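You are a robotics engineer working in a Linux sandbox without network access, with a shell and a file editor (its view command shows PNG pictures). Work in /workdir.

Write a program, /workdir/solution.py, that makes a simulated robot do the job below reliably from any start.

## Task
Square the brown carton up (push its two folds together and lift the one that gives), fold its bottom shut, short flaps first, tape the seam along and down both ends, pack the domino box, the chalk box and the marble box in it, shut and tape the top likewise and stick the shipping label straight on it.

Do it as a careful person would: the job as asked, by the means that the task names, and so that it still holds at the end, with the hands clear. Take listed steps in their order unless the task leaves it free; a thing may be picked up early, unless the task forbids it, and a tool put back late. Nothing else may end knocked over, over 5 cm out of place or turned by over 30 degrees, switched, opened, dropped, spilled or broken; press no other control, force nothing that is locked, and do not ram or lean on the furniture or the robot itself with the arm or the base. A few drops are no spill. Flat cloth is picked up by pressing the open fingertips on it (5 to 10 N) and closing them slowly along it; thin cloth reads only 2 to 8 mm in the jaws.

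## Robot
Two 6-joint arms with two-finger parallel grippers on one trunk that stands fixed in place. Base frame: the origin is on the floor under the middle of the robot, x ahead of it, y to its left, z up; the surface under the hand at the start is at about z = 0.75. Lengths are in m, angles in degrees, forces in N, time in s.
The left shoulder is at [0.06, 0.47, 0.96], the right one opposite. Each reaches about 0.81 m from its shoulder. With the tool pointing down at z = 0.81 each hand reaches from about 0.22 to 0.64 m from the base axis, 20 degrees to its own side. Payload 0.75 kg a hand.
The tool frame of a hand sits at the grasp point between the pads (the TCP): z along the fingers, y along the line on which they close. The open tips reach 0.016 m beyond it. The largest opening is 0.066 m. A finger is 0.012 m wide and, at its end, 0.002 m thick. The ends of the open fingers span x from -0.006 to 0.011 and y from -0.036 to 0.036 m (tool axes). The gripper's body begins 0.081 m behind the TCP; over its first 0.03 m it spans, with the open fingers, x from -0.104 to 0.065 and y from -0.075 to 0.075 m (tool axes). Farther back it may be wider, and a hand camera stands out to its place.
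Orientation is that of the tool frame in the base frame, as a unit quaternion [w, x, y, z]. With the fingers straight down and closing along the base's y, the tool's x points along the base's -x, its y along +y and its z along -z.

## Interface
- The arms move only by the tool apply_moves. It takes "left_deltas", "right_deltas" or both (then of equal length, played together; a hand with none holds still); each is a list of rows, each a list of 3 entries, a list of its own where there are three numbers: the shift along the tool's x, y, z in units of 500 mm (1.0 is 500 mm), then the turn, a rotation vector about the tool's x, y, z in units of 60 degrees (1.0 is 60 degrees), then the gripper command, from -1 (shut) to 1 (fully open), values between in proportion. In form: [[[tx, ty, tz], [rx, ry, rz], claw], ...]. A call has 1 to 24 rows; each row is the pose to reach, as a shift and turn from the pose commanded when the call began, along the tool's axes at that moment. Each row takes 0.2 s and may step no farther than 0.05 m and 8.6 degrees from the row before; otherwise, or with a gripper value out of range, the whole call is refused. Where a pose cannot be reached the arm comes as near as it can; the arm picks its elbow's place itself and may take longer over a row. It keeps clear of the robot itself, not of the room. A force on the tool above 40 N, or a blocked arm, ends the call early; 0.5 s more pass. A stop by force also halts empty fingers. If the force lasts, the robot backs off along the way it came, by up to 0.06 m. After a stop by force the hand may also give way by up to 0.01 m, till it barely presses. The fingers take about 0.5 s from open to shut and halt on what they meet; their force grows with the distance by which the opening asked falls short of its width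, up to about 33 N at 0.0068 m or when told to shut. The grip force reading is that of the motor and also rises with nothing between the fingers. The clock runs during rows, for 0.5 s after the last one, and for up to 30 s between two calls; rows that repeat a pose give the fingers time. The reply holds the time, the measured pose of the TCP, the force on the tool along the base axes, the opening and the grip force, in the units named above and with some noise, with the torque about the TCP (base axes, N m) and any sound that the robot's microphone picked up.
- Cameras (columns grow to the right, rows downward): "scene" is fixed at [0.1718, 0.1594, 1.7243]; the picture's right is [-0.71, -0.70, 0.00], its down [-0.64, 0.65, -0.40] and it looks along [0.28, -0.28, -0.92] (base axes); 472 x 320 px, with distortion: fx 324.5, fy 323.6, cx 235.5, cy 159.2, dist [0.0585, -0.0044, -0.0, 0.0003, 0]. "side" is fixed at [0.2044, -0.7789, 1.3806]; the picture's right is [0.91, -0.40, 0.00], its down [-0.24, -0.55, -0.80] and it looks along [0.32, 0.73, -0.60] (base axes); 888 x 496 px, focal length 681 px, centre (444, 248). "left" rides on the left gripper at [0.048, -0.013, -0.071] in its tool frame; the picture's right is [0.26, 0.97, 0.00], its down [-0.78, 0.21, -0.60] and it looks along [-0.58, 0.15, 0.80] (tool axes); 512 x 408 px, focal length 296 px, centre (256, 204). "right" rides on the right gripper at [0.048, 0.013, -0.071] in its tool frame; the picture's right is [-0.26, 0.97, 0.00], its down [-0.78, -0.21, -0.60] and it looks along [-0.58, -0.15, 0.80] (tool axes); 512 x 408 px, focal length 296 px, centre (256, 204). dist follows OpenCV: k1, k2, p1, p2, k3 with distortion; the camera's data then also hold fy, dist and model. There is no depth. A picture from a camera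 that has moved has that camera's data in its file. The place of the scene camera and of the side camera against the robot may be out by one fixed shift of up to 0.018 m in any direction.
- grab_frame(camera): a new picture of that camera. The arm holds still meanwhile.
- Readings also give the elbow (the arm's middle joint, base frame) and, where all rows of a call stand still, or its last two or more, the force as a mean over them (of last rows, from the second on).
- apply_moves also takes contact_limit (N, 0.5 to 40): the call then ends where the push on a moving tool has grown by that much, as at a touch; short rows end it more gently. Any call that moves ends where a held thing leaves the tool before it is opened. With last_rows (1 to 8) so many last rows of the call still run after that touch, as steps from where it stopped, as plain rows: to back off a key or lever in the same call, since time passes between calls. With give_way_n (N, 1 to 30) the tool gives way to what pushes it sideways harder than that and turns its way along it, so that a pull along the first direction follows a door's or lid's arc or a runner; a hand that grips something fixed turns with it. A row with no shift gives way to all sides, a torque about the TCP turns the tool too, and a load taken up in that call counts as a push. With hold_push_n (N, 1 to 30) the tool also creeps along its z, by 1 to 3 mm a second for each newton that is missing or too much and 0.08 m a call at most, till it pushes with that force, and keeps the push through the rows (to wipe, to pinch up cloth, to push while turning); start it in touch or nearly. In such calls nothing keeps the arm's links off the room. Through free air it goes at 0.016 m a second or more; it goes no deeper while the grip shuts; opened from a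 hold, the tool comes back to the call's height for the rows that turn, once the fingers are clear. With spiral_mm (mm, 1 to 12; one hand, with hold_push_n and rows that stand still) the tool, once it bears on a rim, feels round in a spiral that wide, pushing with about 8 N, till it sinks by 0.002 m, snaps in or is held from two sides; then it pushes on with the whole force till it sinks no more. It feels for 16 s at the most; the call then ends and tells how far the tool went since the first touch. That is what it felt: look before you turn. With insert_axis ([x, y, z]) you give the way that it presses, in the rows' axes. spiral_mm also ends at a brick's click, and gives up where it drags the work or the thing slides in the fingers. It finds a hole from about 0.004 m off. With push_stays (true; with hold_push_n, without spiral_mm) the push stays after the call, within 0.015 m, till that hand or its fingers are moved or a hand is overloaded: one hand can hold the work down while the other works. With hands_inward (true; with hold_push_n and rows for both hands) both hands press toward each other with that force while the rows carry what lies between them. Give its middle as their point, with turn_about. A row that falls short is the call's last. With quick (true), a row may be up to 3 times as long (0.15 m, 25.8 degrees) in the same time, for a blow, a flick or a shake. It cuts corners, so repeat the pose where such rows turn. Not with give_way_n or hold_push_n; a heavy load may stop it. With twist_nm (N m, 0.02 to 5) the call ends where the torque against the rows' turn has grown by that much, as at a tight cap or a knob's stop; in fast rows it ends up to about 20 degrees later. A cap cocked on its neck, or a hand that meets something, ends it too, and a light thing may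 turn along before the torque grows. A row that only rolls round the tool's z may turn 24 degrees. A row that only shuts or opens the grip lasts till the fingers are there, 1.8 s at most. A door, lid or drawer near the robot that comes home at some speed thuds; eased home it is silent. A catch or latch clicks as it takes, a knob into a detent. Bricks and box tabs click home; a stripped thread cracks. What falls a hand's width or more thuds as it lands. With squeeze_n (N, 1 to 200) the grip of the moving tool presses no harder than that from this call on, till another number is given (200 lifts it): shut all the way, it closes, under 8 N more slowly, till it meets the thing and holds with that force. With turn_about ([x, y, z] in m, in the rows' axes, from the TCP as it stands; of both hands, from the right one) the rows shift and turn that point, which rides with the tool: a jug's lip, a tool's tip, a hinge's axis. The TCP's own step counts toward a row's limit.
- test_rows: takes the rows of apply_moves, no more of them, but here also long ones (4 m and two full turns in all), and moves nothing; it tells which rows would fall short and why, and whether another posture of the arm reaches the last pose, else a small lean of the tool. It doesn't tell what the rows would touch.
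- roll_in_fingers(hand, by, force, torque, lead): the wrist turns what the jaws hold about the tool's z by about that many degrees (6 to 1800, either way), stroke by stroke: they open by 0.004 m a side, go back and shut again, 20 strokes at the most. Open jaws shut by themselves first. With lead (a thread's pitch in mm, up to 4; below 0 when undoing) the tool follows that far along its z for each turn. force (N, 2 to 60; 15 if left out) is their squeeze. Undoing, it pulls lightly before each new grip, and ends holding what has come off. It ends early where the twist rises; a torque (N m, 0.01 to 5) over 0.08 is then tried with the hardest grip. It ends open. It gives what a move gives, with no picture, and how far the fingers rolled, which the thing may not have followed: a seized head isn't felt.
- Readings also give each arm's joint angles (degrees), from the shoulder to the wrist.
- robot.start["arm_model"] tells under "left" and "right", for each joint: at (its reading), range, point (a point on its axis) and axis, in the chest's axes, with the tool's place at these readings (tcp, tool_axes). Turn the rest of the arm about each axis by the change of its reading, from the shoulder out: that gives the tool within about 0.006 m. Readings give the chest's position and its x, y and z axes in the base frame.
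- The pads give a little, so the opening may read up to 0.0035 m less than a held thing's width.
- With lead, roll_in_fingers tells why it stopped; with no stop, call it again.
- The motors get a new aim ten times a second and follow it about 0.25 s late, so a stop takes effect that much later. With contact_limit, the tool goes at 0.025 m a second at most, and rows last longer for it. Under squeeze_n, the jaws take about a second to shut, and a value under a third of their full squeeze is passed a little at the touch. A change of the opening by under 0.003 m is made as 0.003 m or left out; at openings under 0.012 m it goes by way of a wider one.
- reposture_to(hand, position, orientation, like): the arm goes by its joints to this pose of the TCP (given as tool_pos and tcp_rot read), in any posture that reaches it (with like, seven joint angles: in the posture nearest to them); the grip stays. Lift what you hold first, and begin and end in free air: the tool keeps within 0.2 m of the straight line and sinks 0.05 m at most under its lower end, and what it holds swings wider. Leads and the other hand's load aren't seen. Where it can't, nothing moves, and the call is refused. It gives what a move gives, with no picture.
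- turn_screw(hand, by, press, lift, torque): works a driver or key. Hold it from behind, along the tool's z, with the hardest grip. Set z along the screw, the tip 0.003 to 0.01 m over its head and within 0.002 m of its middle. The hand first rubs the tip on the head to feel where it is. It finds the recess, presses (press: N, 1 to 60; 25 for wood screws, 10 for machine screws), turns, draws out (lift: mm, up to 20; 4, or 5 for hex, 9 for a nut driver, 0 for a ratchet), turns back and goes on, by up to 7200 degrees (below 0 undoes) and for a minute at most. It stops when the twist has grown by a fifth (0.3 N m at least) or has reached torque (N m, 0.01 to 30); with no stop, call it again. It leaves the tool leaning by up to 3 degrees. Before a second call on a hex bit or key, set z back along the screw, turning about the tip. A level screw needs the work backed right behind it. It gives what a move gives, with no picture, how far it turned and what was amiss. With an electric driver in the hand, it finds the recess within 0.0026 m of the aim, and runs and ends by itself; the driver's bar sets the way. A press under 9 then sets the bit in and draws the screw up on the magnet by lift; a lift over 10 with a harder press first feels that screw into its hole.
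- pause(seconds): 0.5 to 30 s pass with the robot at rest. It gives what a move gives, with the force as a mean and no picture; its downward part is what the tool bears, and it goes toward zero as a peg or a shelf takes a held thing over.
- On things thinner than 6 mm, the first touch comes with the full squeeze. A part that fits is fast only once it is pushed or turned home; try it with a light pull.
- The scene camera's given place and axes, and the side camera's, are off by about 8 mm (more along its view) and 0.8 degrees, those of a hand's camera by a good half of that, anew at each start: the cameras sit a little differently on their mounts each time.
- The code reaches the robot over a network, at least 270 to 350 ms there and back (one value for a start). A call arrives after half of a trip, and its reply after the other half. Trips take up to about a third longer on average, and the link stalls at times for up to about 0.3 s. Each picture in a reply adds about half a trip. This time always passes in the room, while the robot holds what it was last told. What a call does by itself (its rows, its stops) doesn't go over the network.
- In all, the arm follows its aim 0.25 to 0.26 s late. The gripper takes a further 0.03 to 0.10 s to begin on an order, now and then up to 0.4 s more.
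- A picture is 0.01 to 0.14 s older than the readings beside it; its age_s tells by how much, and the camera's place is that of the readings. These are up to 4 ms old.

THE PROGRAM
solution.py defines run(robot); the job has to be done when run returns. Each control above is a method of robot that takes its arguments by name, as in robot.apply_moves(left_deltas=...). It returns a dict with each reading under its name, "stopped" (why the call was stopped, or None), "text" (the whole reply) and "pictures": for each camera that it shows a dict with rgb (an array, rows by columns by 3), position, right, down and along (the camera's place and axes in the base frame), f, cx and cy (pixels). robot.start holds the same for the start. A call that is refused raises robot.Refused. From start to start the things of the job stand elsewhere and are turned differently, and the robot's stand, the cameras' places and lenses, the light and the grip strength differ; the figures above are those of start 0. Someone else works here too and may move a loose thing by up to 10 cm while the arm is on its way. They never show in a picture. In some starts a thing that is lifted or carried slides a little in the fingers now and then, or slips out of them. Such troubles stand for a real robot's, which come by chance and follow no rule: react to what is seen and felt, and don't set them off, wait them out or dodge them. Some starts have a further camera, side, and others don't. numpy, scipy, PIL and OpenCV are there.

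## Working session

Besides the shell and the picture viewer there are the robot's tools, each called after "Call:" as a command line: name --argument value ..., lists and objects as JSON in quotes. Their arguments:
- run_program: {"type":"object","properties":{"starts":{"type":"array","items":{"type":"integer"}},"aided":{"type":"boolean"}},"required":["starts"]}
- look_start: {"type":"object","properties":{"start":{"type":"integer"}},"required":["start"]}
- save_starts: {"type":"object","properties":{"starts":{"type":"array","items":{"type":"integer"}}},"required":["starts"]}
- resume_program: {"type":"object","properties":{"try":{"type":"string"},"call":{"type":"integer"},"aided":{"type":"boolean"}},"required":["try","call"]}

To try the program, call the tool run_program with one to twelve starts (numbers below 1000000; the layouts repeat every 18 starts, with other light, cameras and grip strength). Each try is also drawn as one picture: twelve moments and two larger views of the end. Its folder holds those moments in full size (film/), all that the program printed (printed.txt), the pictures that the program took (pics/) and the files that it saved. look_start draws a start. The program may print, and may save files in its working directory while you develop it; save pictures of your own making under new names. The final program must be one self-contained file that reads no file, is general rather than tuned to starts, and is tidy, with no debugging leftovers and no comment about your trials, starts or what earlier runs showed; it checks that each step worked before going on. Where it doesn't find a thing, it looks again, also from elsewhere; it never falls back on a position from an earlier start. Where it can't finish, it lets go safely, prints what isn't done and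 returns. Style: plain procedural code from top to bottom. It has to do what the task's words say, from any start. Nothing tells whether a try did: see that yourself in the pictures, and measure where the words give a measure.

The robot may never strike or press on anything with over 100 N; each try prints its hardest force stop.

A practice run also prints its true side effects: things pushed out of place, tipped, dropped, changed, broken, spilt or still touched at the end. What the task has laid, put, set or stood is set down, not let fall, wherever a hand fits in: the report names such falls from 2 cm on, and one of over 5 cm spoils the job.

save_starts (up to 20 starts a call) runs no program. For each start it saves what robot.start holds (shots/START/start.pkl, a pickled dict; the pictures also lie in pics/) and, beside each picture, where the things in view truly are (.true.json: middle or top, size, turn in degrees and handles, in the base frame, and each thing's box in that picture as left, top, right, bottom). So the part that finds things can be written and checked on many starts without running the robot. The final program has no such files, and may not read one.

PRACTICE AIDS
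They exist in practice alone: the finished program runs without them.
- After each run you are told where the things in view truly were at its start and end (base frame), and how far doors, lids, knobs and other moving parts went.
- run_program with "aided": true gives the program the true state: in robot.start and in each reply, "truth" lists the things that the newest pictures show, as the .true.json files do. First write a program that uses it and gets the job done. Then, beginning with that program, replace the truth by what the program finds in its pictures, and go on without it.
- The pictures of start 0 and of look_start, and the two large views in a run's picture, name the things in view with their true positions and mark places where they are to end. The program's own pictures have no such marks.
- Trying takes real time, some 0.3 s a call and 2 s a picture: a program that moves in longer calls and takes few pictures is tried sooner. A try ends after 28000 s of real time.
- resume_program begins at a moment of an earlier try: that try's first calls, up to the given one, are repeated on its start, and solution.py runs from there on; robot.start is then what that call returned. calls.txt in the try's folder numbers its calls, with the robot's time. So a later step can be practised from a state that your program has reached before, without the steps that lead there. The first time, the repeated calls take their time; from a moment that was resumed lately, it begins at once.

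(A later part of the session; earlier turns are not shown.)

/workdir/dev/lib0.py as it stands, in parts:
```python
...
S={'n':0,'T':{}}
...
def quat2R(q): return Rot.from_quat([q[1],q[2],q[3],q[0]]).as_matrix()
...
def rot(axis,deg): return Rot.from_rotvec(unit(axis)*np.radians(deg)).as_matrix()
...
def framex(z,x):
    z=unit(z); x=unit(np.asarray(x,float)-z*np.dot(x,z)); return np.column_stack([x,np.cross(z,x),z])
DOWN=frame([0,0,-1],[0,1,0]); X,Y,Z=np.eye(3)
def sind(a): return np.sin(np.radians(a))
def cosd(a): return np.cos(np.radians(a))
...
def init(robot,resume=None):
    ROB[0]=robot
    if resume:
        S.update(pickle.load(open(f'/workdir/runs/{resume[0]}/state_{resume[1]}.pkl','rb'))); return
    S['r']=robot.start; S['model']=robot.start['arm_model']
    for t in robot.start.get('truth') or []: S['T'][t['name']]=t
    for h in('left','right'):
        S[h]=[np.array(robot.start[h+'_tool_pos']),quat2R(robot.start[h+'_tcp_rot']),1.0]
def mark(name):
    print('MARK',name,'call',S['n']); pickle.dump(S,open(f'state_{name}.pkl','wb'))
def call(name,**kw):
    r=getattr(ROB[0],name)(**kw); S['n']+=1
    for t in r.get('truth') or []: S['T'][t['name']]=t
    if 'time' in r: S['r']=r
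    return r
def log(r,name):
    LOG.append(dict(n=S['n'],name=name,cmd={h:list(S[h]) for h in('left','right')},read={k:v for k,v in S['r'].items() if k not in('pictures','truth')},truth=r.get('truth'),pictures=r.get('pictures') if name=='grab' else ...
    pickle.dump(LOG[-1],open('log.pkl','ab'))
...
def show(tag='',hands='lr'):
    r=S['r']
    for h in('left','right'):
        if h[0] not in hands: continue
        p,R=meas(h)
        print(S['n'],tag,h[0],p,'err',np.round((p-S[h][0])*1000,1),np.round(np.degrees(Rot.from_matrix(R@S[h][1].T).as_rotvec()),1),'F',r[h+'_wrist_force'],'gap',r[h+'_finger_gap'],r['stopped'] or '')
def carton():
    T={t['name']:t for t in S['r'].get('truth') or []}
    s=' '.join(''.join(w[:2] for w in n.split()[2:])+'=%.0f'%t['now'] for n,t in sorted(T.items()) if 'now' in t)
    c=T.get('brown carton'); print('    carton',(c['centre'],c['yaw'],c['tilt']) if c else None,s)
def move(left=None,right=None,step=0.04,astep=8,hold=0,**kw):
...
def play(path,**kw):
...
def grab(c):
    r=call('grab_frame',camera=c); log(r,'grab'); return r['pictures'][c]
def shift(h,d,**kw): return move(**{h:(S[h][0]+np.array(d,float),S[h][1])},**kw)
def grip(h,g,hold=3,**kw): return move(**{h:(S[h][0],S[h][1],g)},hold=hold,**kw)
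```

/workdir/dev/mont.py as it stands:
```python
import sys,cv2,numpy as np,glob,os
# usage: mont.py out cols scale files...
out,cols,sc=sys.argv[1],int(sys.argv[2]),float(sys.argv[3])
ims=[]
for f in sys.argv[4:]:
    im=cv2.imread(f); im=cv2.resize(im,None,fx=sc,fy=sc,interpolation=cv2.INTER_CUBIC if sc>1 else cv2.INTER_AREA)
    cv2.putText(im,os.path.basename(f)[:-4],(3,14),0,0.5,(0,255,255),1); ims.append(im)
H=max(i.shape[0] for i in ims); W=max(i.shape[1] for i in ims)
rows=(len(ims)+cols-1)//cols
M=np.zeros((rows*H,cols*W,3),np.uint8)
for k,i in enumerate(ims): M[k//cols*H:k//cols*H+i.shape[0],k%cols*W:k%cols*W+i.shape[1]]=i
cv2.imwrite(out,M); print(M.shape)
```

Call:
run_program --starts '[1]' --aided true

```text
start 1: the program ran to its end; ended at 38 s after 37 calls; force stops 0; side effects: parcel right is still touched; parcel left is still touched; parcel left top is still touched; parcel right bottom is still touched; picture: runs/004_start1/film.png
truly, at the start (base frame, m): domino box middle [0.273, 0.247, 0.773], turned -98.0 degrees; brown carton inside top [0.317, -0.008, 0.828], turned -90.0 degrees; chalk box middle [0.361, 0.214, 0.77], turned -91.0 degrees; marble box middle [0.375, 0.323, 0.778], turned -87.0 degrees; shipping label middle [0.487, 0.228, 0.831], turned -95.0 degrees; brown carton left wall middle [0.362, 0.027, 0.758], turned to 2.0 degrees (shut 90.0, open 0.0); brown carton front bottom flap middle [0.273, -0.009, 0.752], turned to 0.0 degrees (shut 90.0, open 0.0); brown carton left bottom flap middle [0.277, 0.027, 0.758], turned to 0.0 degrees (shut 90.0, open 0.0); brown carton back wall middle [0.363, -0.158, 0.761], turned to 178.0 degrees (shut 90.0, open 0.0); brown carton front top flap middle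 [0.451, -0.008, 0.752], turned to 0.0 degrees (shut 90.0, open 0.0); brown carton left top flap middle [0.447, 0.028, 0.758], turned to 0.0 degrees (shut 90.0, open 0.0); brown carton back bottom flap middle [0.274, -0.158, 0.761], turned to 0.0 degrees (shut 90.0, open 0.0); brown carton back top flap middle [0.452, -0.157, 0.761], turned to 0.0 degrees (shut 90.0, open 0.0); black packing board middle [0.391, 0.272, 0.753], turned -95.0 degrees; brown carton right wall middle [0.363, -0.193, 0.754], turned to 2.0 degrees (shut 90.0, open 0.0); brown carton right bottom flap middle [0.278, -0.194, 0.754], turned to -0.0 degrees (shut 90.0, open 0.0)
truly, at the end (base frame, m): brown carton middle [0.362, -0.01, 0.752], turned -87.0 degrees; domino box middle [0.273, 0.247, 0.773], turned -98.0 degrees; chalk box middle [0.361, 0.214, 0.77], turned -91.0 degrees; marble box middle [0.375, 0.323, 0.778], turned -87.0 degrees; shipping label middle [0.487, 0.228, 0.831], turned -95.0 degrees; brown carton left wall middle [0.358, 0.066, 0.821], turned to 61.7 degrees (shut 90.0, open 0.0); brown carton right wall middle [0.369, -0.157, 0.819], turned to 61.7 degrees (shut 90.0, open 0.0); brown carton left top flap middle [0.443, 0.07, 0.82], turned to 1.7 degrees (shut 90.0, open 0.0); brown carton right bottom flap middle [0.284, -0.161, 0.819], turned to -0.0 degrees (shut 90.0, open 0.0); brown carton back wall middle [0.365, -0.081, 0.888], turned to 118.3 degrees (shut 90.0, open 0.0); brown carton left bottom flap middle [0.273, 0.062, 0.821], turned to 0.0 degrees (shut 90.0, open 0.0); brown carton right top flap middle [0.454, -0.152, 0.819], turned to 0.0 degrees (shut 90.0, open 0.0); brown carton back bottom flap middle [0.277, -0.085, 0.888], turned to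 0.0 degrees (shut 90.0, open 0.0); brown carton front top flap middle [0.45, -0.005, 0.752], turned to 0.2 degrees (shut 90.0, open 0.0); brown carton back top flap middle [0.454, -0.076, 0.888], turned to 0.0 degrees (shut 90.0, open 0.0); brown carton front bottom flap middle [0.273, -0.014, 0.752], turned to 0.1 degrees (shut 90.0, open 0.0)
truly, parts that move: brown carton left wall turns from 90 (shut) to 0 (open) degrees: 2 at the start, 2 to 61.7 on the way, 61.7 at the end; brown carton front bottom flap turns from 90 (shut) to 0 (open) degrees: 0 at the start, 0 to 0.1 on the way, 0.1 at the end; brown carton left bottom flap turns from 90 (shut) to 0 (open) degrees: 0 at the start, 0 to 0 on the way, 0 at the end; brown carton back wall turns from 90 (shut) to 0 (open) degrees: 178 at the start, 118.3 to 178 on the way, 118.3 at the end; brown carton front top flap turns from 90 (shut) to 0 (open) degrees: 0 at the start, 0 to 0.2 on the way, 0.2 at the end; brown carton left top flap turns from 90 (shut) to 0 (open) degrees: 0 at the start, 0 to 1.7 on the way, 1.7 at the end; brown carton back bottom flap turns from 90 (shut) to 0 (open) degrees: 0 at the start, 0 to 0 on the way, 0 at the end; brown carton back top flap turns from 90 (shut) to 0 (open) degrees: 0 at the start, 0 to 0 on the way, 0 at the end
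.0, -6.0] gap 0.0659 
    carton ([0.358, -0.007, 0.752], -88.0, 0) bawa=178 frtofl=0 lebofl=0 letofl=0 lewa=2 ribofl=-0 ritofl=0 riwa=2
28 10 l [0.3723 0.111  0.7695] err [10.8  8.5 10.5] [ 0.  -1.2  0.1] F [-5.1, 19.3, 18.7] gap 0.0659 
28 10 r [ 0.357  -0.2755  0.786 ] err [ -4.5  -9.3 -11.1] [-0.7  1.8 -0.7] F [-1.5, -10.1, -5.2] gap 0.0659 
    carton ([0.358, -0.007, 0.756], -88.0, 2) bawa=178 frtofl=0 lebofl=0 letofl=0 lewa=2 ribofl=-0 ritofl=0 riwa=2
29 15 l [0.3723 0.111  0.7695] err [10.8  8.5 10.5] [ 0.  -1.2  0.1] F [-5.0, 18.5, 20.4] gap 0.0659 
29 15 r [ 0.3566 -0.2743  0.7979] err [ -4.9 -10.9 -12. ] [-0.8  1.8 -0.8] F [-0.7, -11.4, -4.8] gap 0.0659 
    carton ([0.358, -0.007, 0.759], -88.0, 4) bawa=178 frtofl=0 lebofl=0 letofl=0 lewa=2 ribofl=-0 ritofl=0 riwa=2
30 20 l [0.3723 0.1111 0.7695] err [10.8  8.6 10.5] [-0.  -1.1  0.2] F [-5.7, 17.8, 20.7] gap 0.0659 
30 20 r [ 0.3567 -0.2724  0.811 ] err [ -4.8 -13.  -11.3] [-0.9  1.8 -0.7] F [-0.8, -13.4, -4.1] gap 0.0659 
    carton ([0.358, -0.007, 0.763], -88.0, 6) babofl=0 bawa=178 frtofl=0 lebofl=0 letofl=0 lewa=2 ribofl=-0 ritofl=0 riwa=2
31 30 l [0.3725 0.1115 0.7693] err [11.   9.  10.3] [ 0.1 -0.8  1. ] F [-4.1, 17.7, 19.3] gap 0.0659 
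31 30 r [ 0.3585 -0.2603  0.8344] err [ -3.  -11.9 -11.6] [-1.3  1.8 -0.6] F [-1.2, -11.7, -2.3] gap 0.0659 
    carton ([0.359, -0.008, 0.752], -88.0, 0) babofl=0 bawa=154 frtofl=0 lebofl=-0 letofl=0 lewa=26 ribofl=-0 ritofl=0 riwa=26
32 40 l [0.3726 0.1116 0.7692] err [11.1  9.1 10.2] [ 0.1 -0.8  1. ] F [-4.7, 18.3, 19.0] gap 0.0659 
32 40 r [ 0.3583 -0.2468  0.8575] err [ -3.2 -13.4 -10. ] [-1.1  1.7 -0.4] F [-3.9, -15.1, 1.8] gap 0.0659 
    carton ([0.36, -0.008, 0.752], -88.0, 0) babofl=0 bawa=144 frtofl=0 lebofl=0 letofl=0 lewa=36 ribofl=-0 ritofl=0 riwa=36
33 50 l [0.373  0.1117 0.769 ] err [11.5  9.2 10. ] [ 0.1 -0.5  1.8] F [-5.2, 19.5, 20.9] gap 0.0659 
33 50 r [ 0.3596 -0.2264  0.8811] err [ -1.9 -11.5  -4.8] [-0.8  1.2 -0.3] F [-5.1, -14.4, 5.7] gap 0.0659 
    carton ([0.361, -0.009, 0.752], -87.0, 0) babofl=0 batofl=0 bawa=132 frtofl=0 lebofl=0 letofl=1 lewa=48 ribofl=-0 ritofl=0 riwa=48
34 60 l [0.3731 0.1119 0.7689] err [11.6  9.4  9.9] [ 0.1 -0.4  2.3] F [-5.2, 19.3, 20.8] gap 0.0659 
34 60 r [ 0.359  -0.2008  0.9009] err [-2.5 -7.3 -0. ] [-0.2  0.6  0. ] F [-5.1, -11.2, 7.8] gap 0.0659 
    carton ([0.362, -0.01, 0.752], -87.0, 0) babofl=0 batofl=0 bawa=119 frtofl=0 lebofl=0 letofl=2 lewa=61 ribofl=-0 ritofl=0 riwa=61
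MARK a60 call 37
```

```bash
cd /workdir; head -42 runs/004_start1/printed.txt | cut -c1-150; cd runs/004_start1/pics; python3 ../../../dev/mont.py ../../../v/m.png 3 1 $(ls *_left.png *_right.png | grep -v 000_ | tail -6)
```

```text
[ 0.3615 -0.008   0.75  ] [-0.  1. -0.] [ 1.  0. -0.]
1  l [0.3602 0.1389 0.8863] err [-1.3  6.4  1.3] [ 0.7 -0.   0.3] F [-4.4, 4.3, 1.1] gap 0.0659 
1  r [ 0.3611 -0.2951  0.8823] err [-0.4  3.4 -2.7] [ 0.2  0.7 -0.1] F [5.9, 3.0, -2.6] gap 0.0659 
2  l [0.3643 0.132  0.7999] err [ 2.8 -0.5  4.9] [-0.  -0.7  0. ] F [2.3, -0.6, 2.4] gap 0.0659 
2  r [ 0.3637 -0.2943  0.8038] err [2.2 4.2 8.8] [ 1.  -0.7  0. ] F [2.1, 0.2, 3.0] gap 0.0659 
6 down l [0.3642 0.1324 0.7932] err [ 2.7 -0.1  4.2] [ 0.1 -0.7 -0.1] F [0.4, -0.8, 3.6] gap 0.0659 
7 down l [0.364  0.132  0.7864] err [ 2.5 -0.5  3.4] [ 0.  -0.6 -0.1] F [-0.8, -0.4, 2.5] gap 0.0659 
8 down l [0.3641 0.1321 0.782 ] err [ 2.6 -0.4  5. ] [-0.  -0.7 -0.1] F [-0.5, -0.3, 2.2] gap 0.0659 
9 down l [0.3636 0.1322 0.7753] err [ 2.1 -0.3  4.3] [ 0.1 -0.5 -0.2] F [0.5, 0.2, 2.3] gap 0.0659 
10 down l [0.3638 0.1322 0.7701] err [ 2.3 -0.3  5.1] [-0.  -0.5 -0.2] F [0.2, -0.5, 3.0] gap 0.0659 
11 down l [0.3639 0.132  0.7694] err [ 2.4 -0.5 10.4] [-0.3 -0.7 -0.5] F [-5.3, 7.3, 15.6] gap 0.0659 
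12 down r [ 0.3627 -0.2947  0.7963] err [1.2 3.8 7.3] [ 0.9 -0.7 -0. ] F [0.4, 0.2, 3.4] gap 0.0659 
13 down r [ 0.3626 -0.2948  0.7903] err [1.1 3.7 7.3] [ 0.9 -0.5 -0.2] F [-0.5, -0.1, 2.8] gap 0.0659 
14 down r [ 0.3631 -0.2943  0.7838] err [1.6 4.2 6.8] [ 1.  -0.7  0. ] F [-0.5, 0.1, 4.4] gap 0.0659 
15 down r [ 0.3635 -0.2917  0.7815] err [ 2.   6.8 10.5] [ 1.3 -1.1  0.6] F [-4.0, 3.0, 9.0] gap 0.0657 
MARK down call 15
18 in l [0.3641 0.132  0.7693] err [ 2.6  4.5 10.3] [-0.1 -0.6 -0.3] F [-11.9, 16.9, 21.5] gap 0.0659 
18 in r [ 0.3632 -0.289   0.779 ] err [1.7 4.5 8. ] [ 1.1 -1.   0.5] F [-4.6, -0.5, 5.5] gap 0.0659 
    carton ([0.362, -0.008, 0.752], -90.0, 0) babofl=0 bawa=178 lebofl=0 letofl=0 lewa=2 ribofl=-0 riwa=2
19 in l [0.3653 0.1299 0.7695] err [ 3.8  7.4 10.5] [ 0.1 -0.8 -0.5] F [-11.9, 19.8, 24.4] gap 0.0659 
19 in r [ 0.3623 -0.2867  0.7777] err [0.8 1.8 6.7] [ 1.  -0.6 -0.1] F [-4.4, -4.0, 7.0] gap 0.0659 
    carton ([0.362, -0.008, 0.752], -90.0, 0) babofl=0 bawa=178 lebofl=0 letofl=0 lewa=2 ribofl=-0 riwa=2
20 in l [0.3672 0.1258 0.7693] err [ 5.7  8.3 10.3] [ 0.2 -0.8 -0.4] F [-11.0, 19.8, 21.9] gap 0.0659 
20 in r [ 0.363  -0.2843  0.7779] err [ 1.5 -0.8  6.9] [ 0.9 -0.4 -0.8] F [-6.0, -7.5, 9.1] gap 0.0658 
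    carton ([0.362, -0.008, 0.752], -90.0, 0) babofl=0 bawa=178 lebofl=0 letofl=0 lewa=2 ribofl=-0 riwa=2
21 in l [0.3685 0.1216 0.7695] err [ 7.   9.1 10.5] [ 0.1 -0.9 -0.4] F [-9.4, 19.9, 22.2] gap 0.0659 
21 in r [ 0.3628 -0.2814  0.7778] err [ 1.3 -2.9  6.8] [ 0.7 -0.5  0.2] F [-6.3, -11.6, 13.4] gap 0.0659 
    carton ([0.362, -0.008, 0.752], -90.0, 0) babofl=0 bawa=178 frtofl=0 lebofl=0 letofl=0 lewa=2 ribofl=-0 riwa=2
22 in l [0.3699 0.117  0.7695] err [ 8.4  9.5 10.5] [ 0.2 -1.  -0.4] F [-8.3, 19.5, 22.0] gap 0.0659 
22 in r [ 0.3605 -0.2728  0.7761] err [-1.   0.7  5.1] [ 0.8 -0.1 -0.1] F [-4.1, -2.2, 2.9] gap 0.0659 
    carton ([0.359, -0.002, 0.753], -88.0, 0) babofl=0 bawa=178 frtofl=0 lebofl=0 letofl=0 lewa=2 ribofl=-0 riwa=2
23 in l [0.3736 0.1134 0.7696] err [12.1 10.9 10.6] [ 0.  -1.2  0.1] F [-5.6, 19.0, 19.1] gap 0.0659 
23 in r [ 0.3622 -0.2749  0.7745] err [ 0.7 -6.4  3.5] [ 0.2 -0.3 -0.1] F [-5.3, -14.7, 4.3] gap 0.0659 
    carton ([0.358, -0.005, 0.754], -88.0, 1) babofl=0 bawa=178 frtofl=0 lebofl=0 letofl=0 lewa=2 ribofl=-0 riwa=2
MARK in call 26
27 5 l [0.3722 0.1111 0.7695] err [10.7  8.6 10.5] [ 0.  -1.2  0.1] F [-3.0, 16.4, 18.2] gap 0.0659 
27 5 r [ 0.3575 -0.2768  0.7741] err [ -4.   -8.9 -10. ] [-0.5  1.5 -0.7] F [0.0, -9.0, -6.0] gap 0.0659 
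    carton ([0.358, -0.007, 0.752], -88.0, 0) bawa=178 frtofl=0 lebofl=0 letofl=0 lewa=2 ribofl=-0 ritofl=0 riwa=2
28 10 l [0.3723 0.111  0.7695] err [10.8  8.5 10.5] [ 0.  -1.2  0.1] F [-5.1, 19.3, 18.7] gap 0.0659 
28 10 r [ 0.357  -0.2755  0.786 ] err [ -4.5  -9.3 -11.1] [-0.7  1.8 -0.7] F [-1.5, -10.1, -5.2] gap 0.0659 
    carton ([0.358, -0.007, 0.756], -88.0, 2) bawa=178 frtofl=0 lebofl=0 letofl=0 lewa=2 ribofl=-0 ritofl=0 riwa=2
29 15 l [0.3723 0.111  0.7695] err [10.8  8.5 10.5] [ 0.  -1.2  0.1] F [-5.0, 18.5, 20.4] gap 0.0659 
(816, 1536, 3)
```

View /workdir/v/m.png

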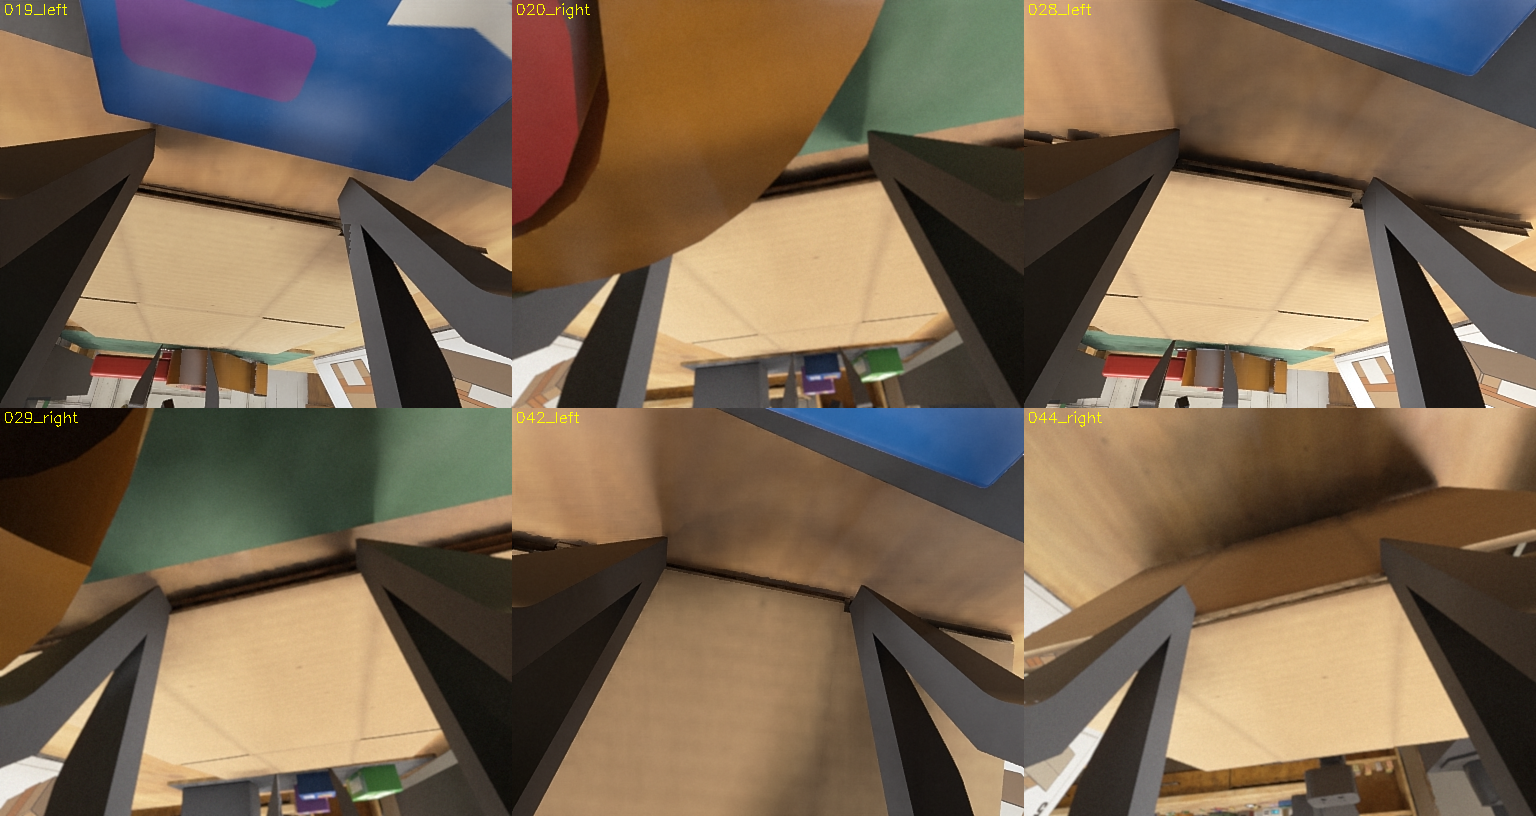

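```bash
cd /workdir; cat > dev/e3.py <<'E'
def run(robot):
    init(robot,('004_start1','a60'))
    c=S['T']['brown carton']; C=np.array(c['centre']); C[2]=0.75
    u=-np.array([cosd(c['yaw']),sind(c['yaw']),0]); v=np.cross(u,Z)
    RR=S['right'][1]; RL=S['left'][1]
    p0=S['right'][0]-u*0.15*(1-cosd(60))-Z*0.15*sind(60)
    def arc(a,r=0.15): return p0+u*(0.15-r*cosd(a))+Z*r*sind(a)
    def release(a):
        for b in range(a-10,0,-10):
            move(right=(arc(b),RR),step=0.015); print(b,end=''); carton()
            if S['T']['brown carton left wall']['now']>b+8: break
        call('pause',seconds=5); print('rest',end=''); carton()
        return b
    b=release(60)
    move(left=(S['left'][0]+Z*0.03+u*0.03,RL)); move(left=(S['left'][0]+Z*0.15,RL)); carton()
    # left hand: camera side toward the carton, tilted 
    R2=framex(-Z*cosd(5)-u*sind(5),v)
    print(call('test_rows',left_deltas=[[[0,0,0],list(np.degrees(Rot.from_matrix(RL.T@R2).as_rotvec())/60),1]])['text'])
    R2=framex(-Z*cosd(42)-u*sind(42),-v)
    tip=C+u*0.125+Z*0.012
    move(left=(tip-R2[:,2]*0.016+Z*0.12,R2,-1)); move(left=(tip-R2[:,2]*0.016,R2,-1)); show('l','l'); carton()
    for top in (80,95):
        for a in range(b+10,top+1,5):
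            move(right=(arc(a),RR),step=0.015)
        show(top); carton(); grab('scene')
        b=release(top)
    mark('x')
E
cat dev/lib0.py dev/e3.py > solution.py
```

```text
(no output)
```

Call:
resume_program --try "004_start1" --call 37 --aided true

```text
start 1: the program ran to its end; ended at 121 s after 60 calls; force stops 0; side effects: parcel back is still touched; parcel chalk is still touched; picture: runs/005_start1/film.png
truly, at the start (base frame, m): domino box middle [0.273, 0.247, 0.773], turned -98.0 degrees; brown carton inside top [0.317, -0.008, 0.828], turned -90.0 degrees; chalk box middle [0.361, 0.214, 0.77], turned -91.0 degrees; marble box middle [0.375, 0.323, 0.778], turned -87.0 degrees; shipping label middle [0.487, 0.228, 0.831], turned -95.0 degrees; brown carton left wall middle [0.362, 0.027, 0.758], turned to 2.0 degrees (shut 90.0, open 0.0); brown carton front bottom flap middle [0.273, -0.009, 0.752], turned to 0.0 degrees (shut 90.0, open 0.0); brown carton left bottom flap middle [0.277, 0.027, 0.758], turned to 0.0 degrees (shut 90.0, open 0.0); brown carton back wall middle [0.363, -0.158, 0.761], turned to 178.0 degrees (shut 90.0, open 0.0); brown carton front top flap middle [0.451, -0.008, 0.752], turned to 0.0 degrees (shut 90.0, open 0.0); brown carton left top flap middle [0.447, 0.028, 0.758], turned to 0.0 degrees (shut 90.0, open 0.0); brown carton back bottom flap middle [0.274, -0.158, 0.761], turned to 0.0 degrees (shut 90.0, open 0.0); brown carton back top flap middle [0.452, -0.157, 0.761], turned to 0.0 degrees (shut 90.0, open 0.0); black packing board middle [0.391, 0.272, 0.753], turned -95.0 degrees; brown carton right wall middle [0.363, -0.193, 0.754], turned to 2.0 degrees (shut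 90.0, open 0.0); brown carton right bottom flap middle [0.278, -0.194, 0.754], turned to -0.0 degrees (shut 90.0, open 0.0)
truly, at the end (base frame, m): domino box middle [0.273, 0.247, 0.773], turned -98.0 degrees; brown carton inside top [0.315, -0.011, 0.842], turned -87.0 degrees; chalk box middle [0.362, 0.213, 0.77], turned -91.0 degrees; marble box middle [0.375, 0.323, 0.778], turned -87.0 degrees; shipping label middle [0.488, 0.228, 0.831], turned -95.0 degrees; brown carton right wall middle [0.368, -0.182, 0.759], turned to 12.9 degrees (shut 90.0, open 0.0); brown carton left wall middle [0.357, 0.036, 0.792], turned to 12.9 degrees (shut 90.0, open 0.0); brown carton right bottom flap middle [0.284, -0.186, 0.759], turned to -0.0 degrees (shut 90.0, open 0.0); brown carton back wall middle [0.367, -0.148, 0.784], turned to 167.1 degrees (shut 90.0, open 0.0); brown carton left top flap middle [0.442, 0.04, 0.791], turned to 0.8 degrees (shut 90.0, open 0.0); red tape gun middle [0.358, -0.39, 0.785], turned 10.0 degrees; brown carton right top flap middle [0.453, -0.178, 0.759], turned to 0.0 degrees (shut 90.0, open 0.0); brown carton left bottom flap middle [0.272, 0.032, 0.792], turned to 0.0 degrees (shut 90.0, open 0.0); brown carton back bottom flap middle [0.278, -0.152, 0.784], turned to 0.0 degrees (shut 90.0, open 0.0); green side board middle [0.359, -0.403, 0.753], turned -90.0 degrees; brown carton front top flap middle [0.447, 0.006, 0.766], turned to -0.0 degrees (shut 90.0, open 0.0)
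truly, parts that move: brown carton left wall turns from 90 (shut) to 0 (open) degrees: 2 at the start, 2 to 61.6 on the way, 12.9 at the end; brown carton front bottom flap turns from 90 (shut) to 0 (open) degrees: 0 at the start, 0 to 0.1 on the way, 0.1 at the end; brown carton left bottom flap turns from 90 (shut) to 0 (open) degrees: 0 at the start, 0 to 0 on the way, 0 at the end; brown carton back wall turns from 90 (shut) to 0 (open) degrees: 178 at the start, 118.4 to 178 on the way, 167.1 at the end; brown carton front top flap turns from 90 (shut) to 0 (open) degrees: 0 at the start, 0 to 0.2 on the way, -0 at the end; brown carton left top flap turns from 90 (shut) to 0 (open) degrees: 0 at the start, 0 to 1.7 on the way, 0.8 at the end; brown carton back bottom flap turns from 90 (shut) to 0 (open) degrees: 0 at the start, 0 to 0 on the way, 0 at the end; brown carton back top flap turns from 90 (shut) to 0 (open) degrees: 0 at the start, 0 to 0 on the way, 0 at the end
 ([0.356, 0.003, 0.752], -86.0, 0) babofl=0 batofl=0 bawa=166 frtofl=0 lebofl=0 letofl=1 lewa=14 ribofl=-0 riwa=14
50    carton ([0.356, 0.003, 0.752], -86.0, 0) babofl=0 bawa=166 frtofl=0 lebofl=0 letofl=1 lewa=14 ribofl=-0 ritofl=0 riwa=14
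40    carton ([0.356, 0.003, 0.752], -86.0, 0) babofl=0 bawa=166 frtofl=0 lebofl=0 letofl=1 lewa=14 ribofl=-0 ritofl=0 riwa=14
30    carton ([0.356, 0.003, 0.752], -86.0, 0) babofl=0 bawa=166 frtofl=0 lebofl=0 letofl=1 lewa=14 ribofl=-0 ritofl=0 riwa=14
20    carton ([0.356, 0.003, 0.752], -86.0, 0) babofl=0 bawa=166 frtofl=0 lebofl=0 letofl=1 lewa=14 ribofl=-0 ritofl=0 riwa=14
10    carton ([0.356, 0.003, 0.757], -85.0, 3) babofl=0 bawa=166 frtofl=0 lebofl=0 letofl=1 lewa=14 ribofl=-0 ritofl=0 riwa=14
rest    carton ([0.356, 0.003, 0.758], -85.0, 3) babofl=0 bawa=166 frtofl=0 lebofl=0 letofl=1 lewa=14 ribofl=-0 ritofl=0 riwa=14
86 95 l [0.361  0.1248 0.781 ] err [ 6.1 -0.7  7.1] [-0.3 -0.6  0.2] F [-0.3, 0.1, 10.4] gap 0.0 
86 95 r [ 0.356  -0.1086  0.9266] err [-0.9 -3.1  6.1] [ 0.5 -0.3 -0.2] F [-5.1, -5.5, -1.2] gap 0.0659 
    carton ([0.358, 0.003, 0.752], -87.0, 0) babofl=0 batofl=0 bawa=167 frbofl=0 frtofl=-0 lebofl=0 letofl=1 lewa=13 riwa=13
85    carton ([0.358, 0.003, 0.752], -87.0, 0) babofl=0 batofl=0 bawa=167 frbofl=0 frtofl=-0 lebofl=0 letofl=1 lewa=13 riwa=13
75    carton ([0.358, 0.003, 0.752], -87.0, 0) babofl=0 batofl=0 bawa=167 frtofl=-0 lebofl=0 letofl=1 lewa=13 ribofl=-0 riwa=13
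65    carton ([0.358, 0.003, 0.752], -87.0, 0) babofl=0 batofl=0 bawa=167 frtofl=-0 lebofl=0 letofl=1 lewa=13 ribofl=-0 riwa=13
55    carton ([0.358, 0.003, 0.752], -87.0, 0) babofl=0 batofl=0 bawa=167 frtofl=-0 lebofl=0 letofl=1 lewa=13 ribofl=-0 ritofl=0 riwa=13
45    carton ([0.358, 0.003, 0.752], -87.0, 0) babofl=0 batofl=0 bawa=167 frtofl=-0 lebofl=0 letofl=1 lewa=13 ribofl=-0 ritofl=0 riwa=13
35    carton ([0.358, 0.003, 0.752], -87.0, 0) babofl=0 bawa=167 frtofl=-0 lebofl=0 letofl=1 lewa=13 ribofl=-0 ritofl=0 riwa=13
25    carton ([0.358, 0.003, 0.752], -87.0, 0) babofl=0 bawa=167 frtofl=-0 lebofl=0 letofl=1 lewa=13 ribofl=-0 ritofl=0 riwa=13
15    carton ([0.358, 0.003, 0.752], -87.0, 0) babofl=0 bawa=167 frtofl=-0 lebofl=0 letofl=1 lewa=13 ribofl=-0 ritofl=0 riwa=13
5    carton ([0.359, 0.002, 0.765], -87.0, 7) babofl=0 bawa=167 lebofl=0 letofl=1 lewa=13 ribofl=-0 ritofl=0 riwa=13
rest    carton ([0.359, 0.002, 0.766], -87.0, 8) babofl=0 bawa=167 lebofl=0 letofl=1 lewa=13 ribofl=-0 ritofl=0 riwa=13
MARK x call 97
```

```bash
cd /workdir; head -16 runs/005_start1/printed.txt | cut -c1-150
```

```text
50    carton ([0.362, -0.01, 0.752], -87.0, 0) babofl=0 batofl=0 bawa=126 frtofl=0 lebofl=0 letofl=2 lewa=54 ribofl=-0 ritofl=0 riwa=54
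40    carton ([0.362, -0.01, 0.752], -87.0, 0) babofl=0 batofl=0 bawa=134 frtofl=0 lebofl=0 letofl=2 lewa=46 ribofl=-0 ritofl=0 riwa=46
30    carton ([0.363, -0.009, 0.752], -86.0, 0) babofl=0 bawa=145 frtofl=0 lebofl=0 letofl=2 lewa=35 ribofl=-0 ritofl=0 riwa=35
20    carton ([0.363, -0.008, 0.752], -86.0, 0) babofl=0 bawa=156 frtofl=0 lebofl=0 letofl=1 lewa=24 ribofl=-0 ritofl=0 riwa=24
10    carton ([0.363, -0.007, 0.752], -86.0, 0) babofl=0 bawa=166 frtofl=-0 lebofl=0 letofl=1 lewa=14 ribofl=-0 ritofl=0 riwa=14
rest    carton ([0.363, -0.007, 0.752], -86.0, 0) babofl=0 bawa=167 frtofl=-0 lebofl=0 letofl=1 lewa=13 ribofl=-0 ritofl=0 riwa=13
    carton ([0.356, 0.002, 0.752], -85.0, 0) babofl=0 batofl=0 bawa=166 letofl=1 lewa=14 ribofl=-0 ritofl=0 riwa=14
every row is in reach
48 l l [0.3582 0.1259 0.7803] err [3.3 0.4 6.4] [-0.1 -0.6 -0.4] F [-2.6, 4.0, 9.9] gap 0.0 
    carton ([0.356, 0.003, 0.752], -85.0, 0) babofl=0 bawa=166 frtofl=0 lebofl=0 letofl=1 lewa=14 ribofl=-0 ritofl=0 riwa=14
61 80 l [0.3604 0.1253 0.7808] err [ 5.5 -0.2  6.9] [-0.3 -0.5  0.1] F [-1.5, 0.6, 11.0] gap 0.0 
61 80 r [ 0.3581 -0.1467  0.9224] err [-0.8 -2.1  3.6] [ 0.5 -0.3 -0.2] F [-5.2, -4.8, -0.4] gap 0.0659 
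    carton ([0.356, 0.003, 0.752], -86.0, 0) babofl=0 batofl=0 bawa=166 frbofl=0 frtofl=0 lebofl=0 letofl=1 lewa=14 riwa=14
70    carton ([0.356, 0.003, 0.752], -86.0, 0) babofl=0 batofl=0 bawa=166 frtofl=0 lebofl=0 letofl=1 lewa=14 ribofl=-0 riwa=14
60    carton ([0.356, 0.003, 0.752], -86.0, 0) babofl=0 batofl=0 bawa=166 frtofl=0 lebofl=0 letofl=1 lewa=14 ribofl=-0 riwa=14
50    carton ([0.356, 0.003, 0.752], -86.0, 0) babofl=0 bawa=166 frtofl=0 lebofl=0 letofl=1 lewa=14 ribofl=-0 ritofl=0 riwa=14
```

```bash
cd /workdir
cat > dev/kin.py <<'E'
LIM=np.array([[-175,175],[-104,70],[2,178],[-175,175],[-105,126],[-175,175]],float)
L1,L2,L3,A1=0.30594,0.3,0.1997,11.31
def Rz(a): c,s=cosd(a),sind(a); return np.array([[c,-s,0],[s,c,0],[0,0,1.]])
def Ry(a): c,s=cosd(a),sind(a); return np.array([[c,0,s],[0,1.,0],[-s,0,c]])
def fk(h,q,full=False):
    s=-1 if h=='left' else 1
    sh=np.array([0.06,-s*0.47,0.96]); A=Rz(s*q[0])
    el=sh+A@Ry(q[1]+A1)[:,2]*L1
    B=A@Ry(q[1]+q[2]); wr=el+B[:,2]*L2
    R=B@Rz(s*q[3])@Ry(q[4])@Rz(s*q[5]); p=wr+R[:,2]*L3
    return (p,R,sh,el,wr) if full else (p,R)
def wrap(a): return (a+180)%360-180
def ik(h,p,R):
    s=-1 if h=='left' else 1
    d=np.array(p)-R[:,2]*L3-np.array([0.06,-s*0.47,0.96]); D=np.linalg.norm(d)
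    if D>L1+L2-0.002: return []
    az=np.degrees(np.arctan2(d[1],d[0])); a=np.degrees(np.arctan2(np.hypot(d[0],d[1]),d[2]))
    b=np.degrees(np.arccos((L1**2+D*D-L2**2)/(2*L1*D))); c=np.degrees(np.arccos((L2**2+D*D-L1**2)/(2*L2*D)))
    q2=a-b-A1; q3=a+c-q2
    W=(Rz(az)@Ry(a+c)).T@R; out=[]
    for f in(1,-1):
        q5=f*np.degrees(np.arccos(np.clip(W[2,2],-1,1)))
        q4=np.degrees(np.arctan2(f*W[1,2],f*W[0,2])); q6=np.degrees(np.arctan2(f*W[2,1],-f*W[2,0]))
        q=np.array([s*az,q2,q3,s*q4,q5,s*q6])
        if (q>=LIM[:,0]).all() and (q<=LIM[:,1]).all(): out.append(q)
    return out
def joints(h,r=None): q=(r or S['r'])[h+'_joint angles']; return np.array(q[:2]+q[3:])
E
cat > dev/t.py <<'E'
exec(open('/workdir/dev/lib0.py').read()); exec(open('/workdir/dev/kin.py').read())
def loadlog(run):
    f=open(f'/workdir/runs/{run}/log.pkl','rb'); L=[]
    while True:
        try: L.append(pickle.load(f))
        except EOFError: return L
E
python3 - <<'E'
exec(open('/workdir/dev/t.py').read())
for e in loadlog('005_start1')[::12]:
    r=e['read']
    for h in('left','right'):
        q=joints(h,r); p,R=fk(h,q); pm,Rm=np.array(r[h+'_tool_pos']),quat2R(r[h+'_tcp_rot'])
        print(h,q,np.round((p-pm)*1000,1),np.round(np.degrees(Rot.from_matrix(R@Rm.T).as_rotvec()),2),np.round(ik(h,pm,Rm)[0]-q,2))
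E
cat > dev/e4.py <<'E'
def at(pt,R,off): return (np.array(pt)-R@np.array(off),R)
def expB(robot):
    c=S['T']['brown carton inside']; C=np.array(c['top']); C[2]=0.75
    u=-np.array([cosd(c['yaw']),sind(c['yaw']),0]); v=np.cross(u,Z); C=C+v*0.0445
    def RL(t): return framex(-Z*cosd(t)-u*sind(t),u)
    def RR(t): return framex(-Z*cosd(t)+u*sind(t),-v)
    TL=[-0.006,0,0.016]; TR=[0.0025,-0.033,0.016]
    pl=C+u*0.120; pr=C-u*0.270
    move(left=at(pl+Z*0.1,RL(5),TL),right=at(pr+Z*0.1,RR(14),TR))
    move(left=at(pl+Z*0.0,RL(5),TL),right=at(pr+Z*0.0,RR(14),TR),step=0.025); show(); grab('right')
    pl=pl-u*0.012; pr=pr+u*0.02
    move(left=at(pl+Z*0.0,RL(5),TL),right=at(pr+Z*0.0,RR(14),TR),step=0.005); show(); carton()
    def pose(a):
        sh=0 if a<45 else 0.15*(cosd(45)-cosd(min(a,90)))
        t=np.interp(a,[30,85],[5,50]); hgt=np.interp(a,[35,60],[0,0.02])
        L=at(pl-u*sh-u*hgt/np.tan(np.radians(max(a,30)))+Z*hgt,RL(t),TL)
        t=np.interp(a,[10,70],[14,25]); r=np.interp(a,[10,70],[0.15,0.128])
        Rr=at(pr-u*sh+u*(0.15-r*cosd(a))+Z*(r*sind(a)+np.interp(a,[0,10,50,80],[0,0.008,0.008,0])),RR(t),TR)
        return L,Rr
    for a0,a1 in((0,30),(30,60),(60,90)):
        P=[pose(a) for a in np.arange(a0+3,a1+1,3)]
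        play({'left':[(*p[0],1) for p in P],'right':[(*p[1],1) for p in P]}); show(a1); carton()
    grab('scene'); grab('right'); mark('a90')
    move(left=(S['left'][0]+u*0.1+Z*0.08,S['left'][1])); show('','r'); carton()
    a=90
    for top in (90,110,125,140):
        if top>a: play({'right':[(*pose(b)[1],1) for b in np.arange(a+5,top+1,5)]})
        show(top,'r'); carton()
        a=top-55
        def rel(b): p,R=pose(b)[1]; return (p+(-u*0.15*(cosd(45)-cosd(90))+u*0.15*(cosd(45)-cosd(min(b,90))) if 45<b<90 else 0),R,1)
        pose0=pose
        play({'right':[rel(b) for b in np.arange(top-5,max(a,50)-1,-5)]}); a=max(a,50); print(' back',a,end=''); carton()
        play({'right':[rel(b) for b in np.arange(a+5,91,5)]}) if a<90 else None
        a=max(a,90)
    grab('scene')
def expA(robot):
    move(right=([0.36,-0.33,1.05],rot(Y,36)@DOWN)); grab('right')
    g=S['T']['red tape gun']; print(g); G=np.array(g['centre']); a=np.array([cosd(g['yaw']),sind(g['yaw']),0]); b=np.cross(Z,a)
    Hd=np.array(g['handles'][0])
    move(right=([0.40,-0.37,0.95],rot(Y,36)@DOWN)); grab('right')
    move(right=([0.28,-0.37,0.95],rot(Y,36)@DOWN)); grab('right')
    R=framex(-Z*cosd(35)+a*sind(35),-a)
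    move(right=(Hd+a*0.02-R[:,2]*0.08,R)); show('pre','r'); grab('right')
    move(right=(Hd+a*0.02,R),step=0.02); show('at','r'); grab('right'); grab('side')
    grip('right',-1,hold=4); show('grip','r'); grab('right'); print(S['T']['red tape gun'])
    mark('grip')
    shift('right',Z*0.15,step=0.02); show('up','r'); grab('right'); grab('side'); print(S['T']['red tape gun'])
    mark('up')
def run(robot):
    init(robot)
    (expA if os.getcwd().endswith('start1') else expB)(robot)
E
cat dev/lib0.py dev/kin.py dev/e4.py > solution.py
```

```text
left [ 43.2  34.2 102.4  26.7  31.6 -66.5] [-0.1  0.  -0.5] [ 0.19  0.08 -0.09] [-0.04 -0.11  0.15  0.29 -0.19 -0.24]
right [ 31.4   9.2 115.   23.4  47.8 -73.2] [ 0.6  0.3 -0.1] [ 0.02 -0.1   0.03] [-0.01 -0.08  0.09  0.02  0.08  0.04]
left [ 35.8  31.1 118.2  88.9  31.4 -41.3] [ 0.2  0.  -0.3] [ 0.01 -0.02 -0.07] [ 0.03 -0.06  0.06  0.07 -0.04  0.03]
right [ 27.6  12.6 120.2  27.5  42.2 -81.6] [0.7 0.2 0.3] [ 0.03 -0.08  0.01] [ 0.03 -0.02  0.12  0.02 -0.02  0.02]
left [ 35.8  31.1 118.1  88.9  31.3 -41.3] [ 0.2  0.  -0.2] [ 0.01 -0.01  0.04] [ 0.01 -0.04  0.03 -0.03  0.03  0.01]
right [ 35.   10.8 111.5  22.   49.2 -68.3] [-0.   0.2 -0.2] [-0.1  -0.06  0.05] [-0.08 -0.03  0.04  0.16  0.02 -0.12]
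left [ 35.8  31.1 118.   89.   31.2 -41.4] [ 0.8 -0.   0.1] [-0.02 -0.07  0.07] [ 0.04 -0.03  0.08 -0.03  0.04  0.03]
right [ 31.2  10.6 116.   24.2  46.7 -74. ] [ 0.4 -0.2  0.1] [-0.04 -0.02  0.07] [ 0.05 -0.04  0.09  0.06 -0.08  0.06]
left [ 35.8  31.1 118.   89.   31.2 -41.5] [ 0.7  0.1 -0. ] [-0.01 -0.03 -0.05] [ 0.08 -0.06  0.12  0.16 -0.06 -0.04]
right [ 39.4  13.1 105.1  19.8  51.8 -61.5] [0.  0.2 0.1] [-0.04 -0.03  0.1 ] [-0.03 -0.03  0.09  0.06 -0.07  0.02]
```

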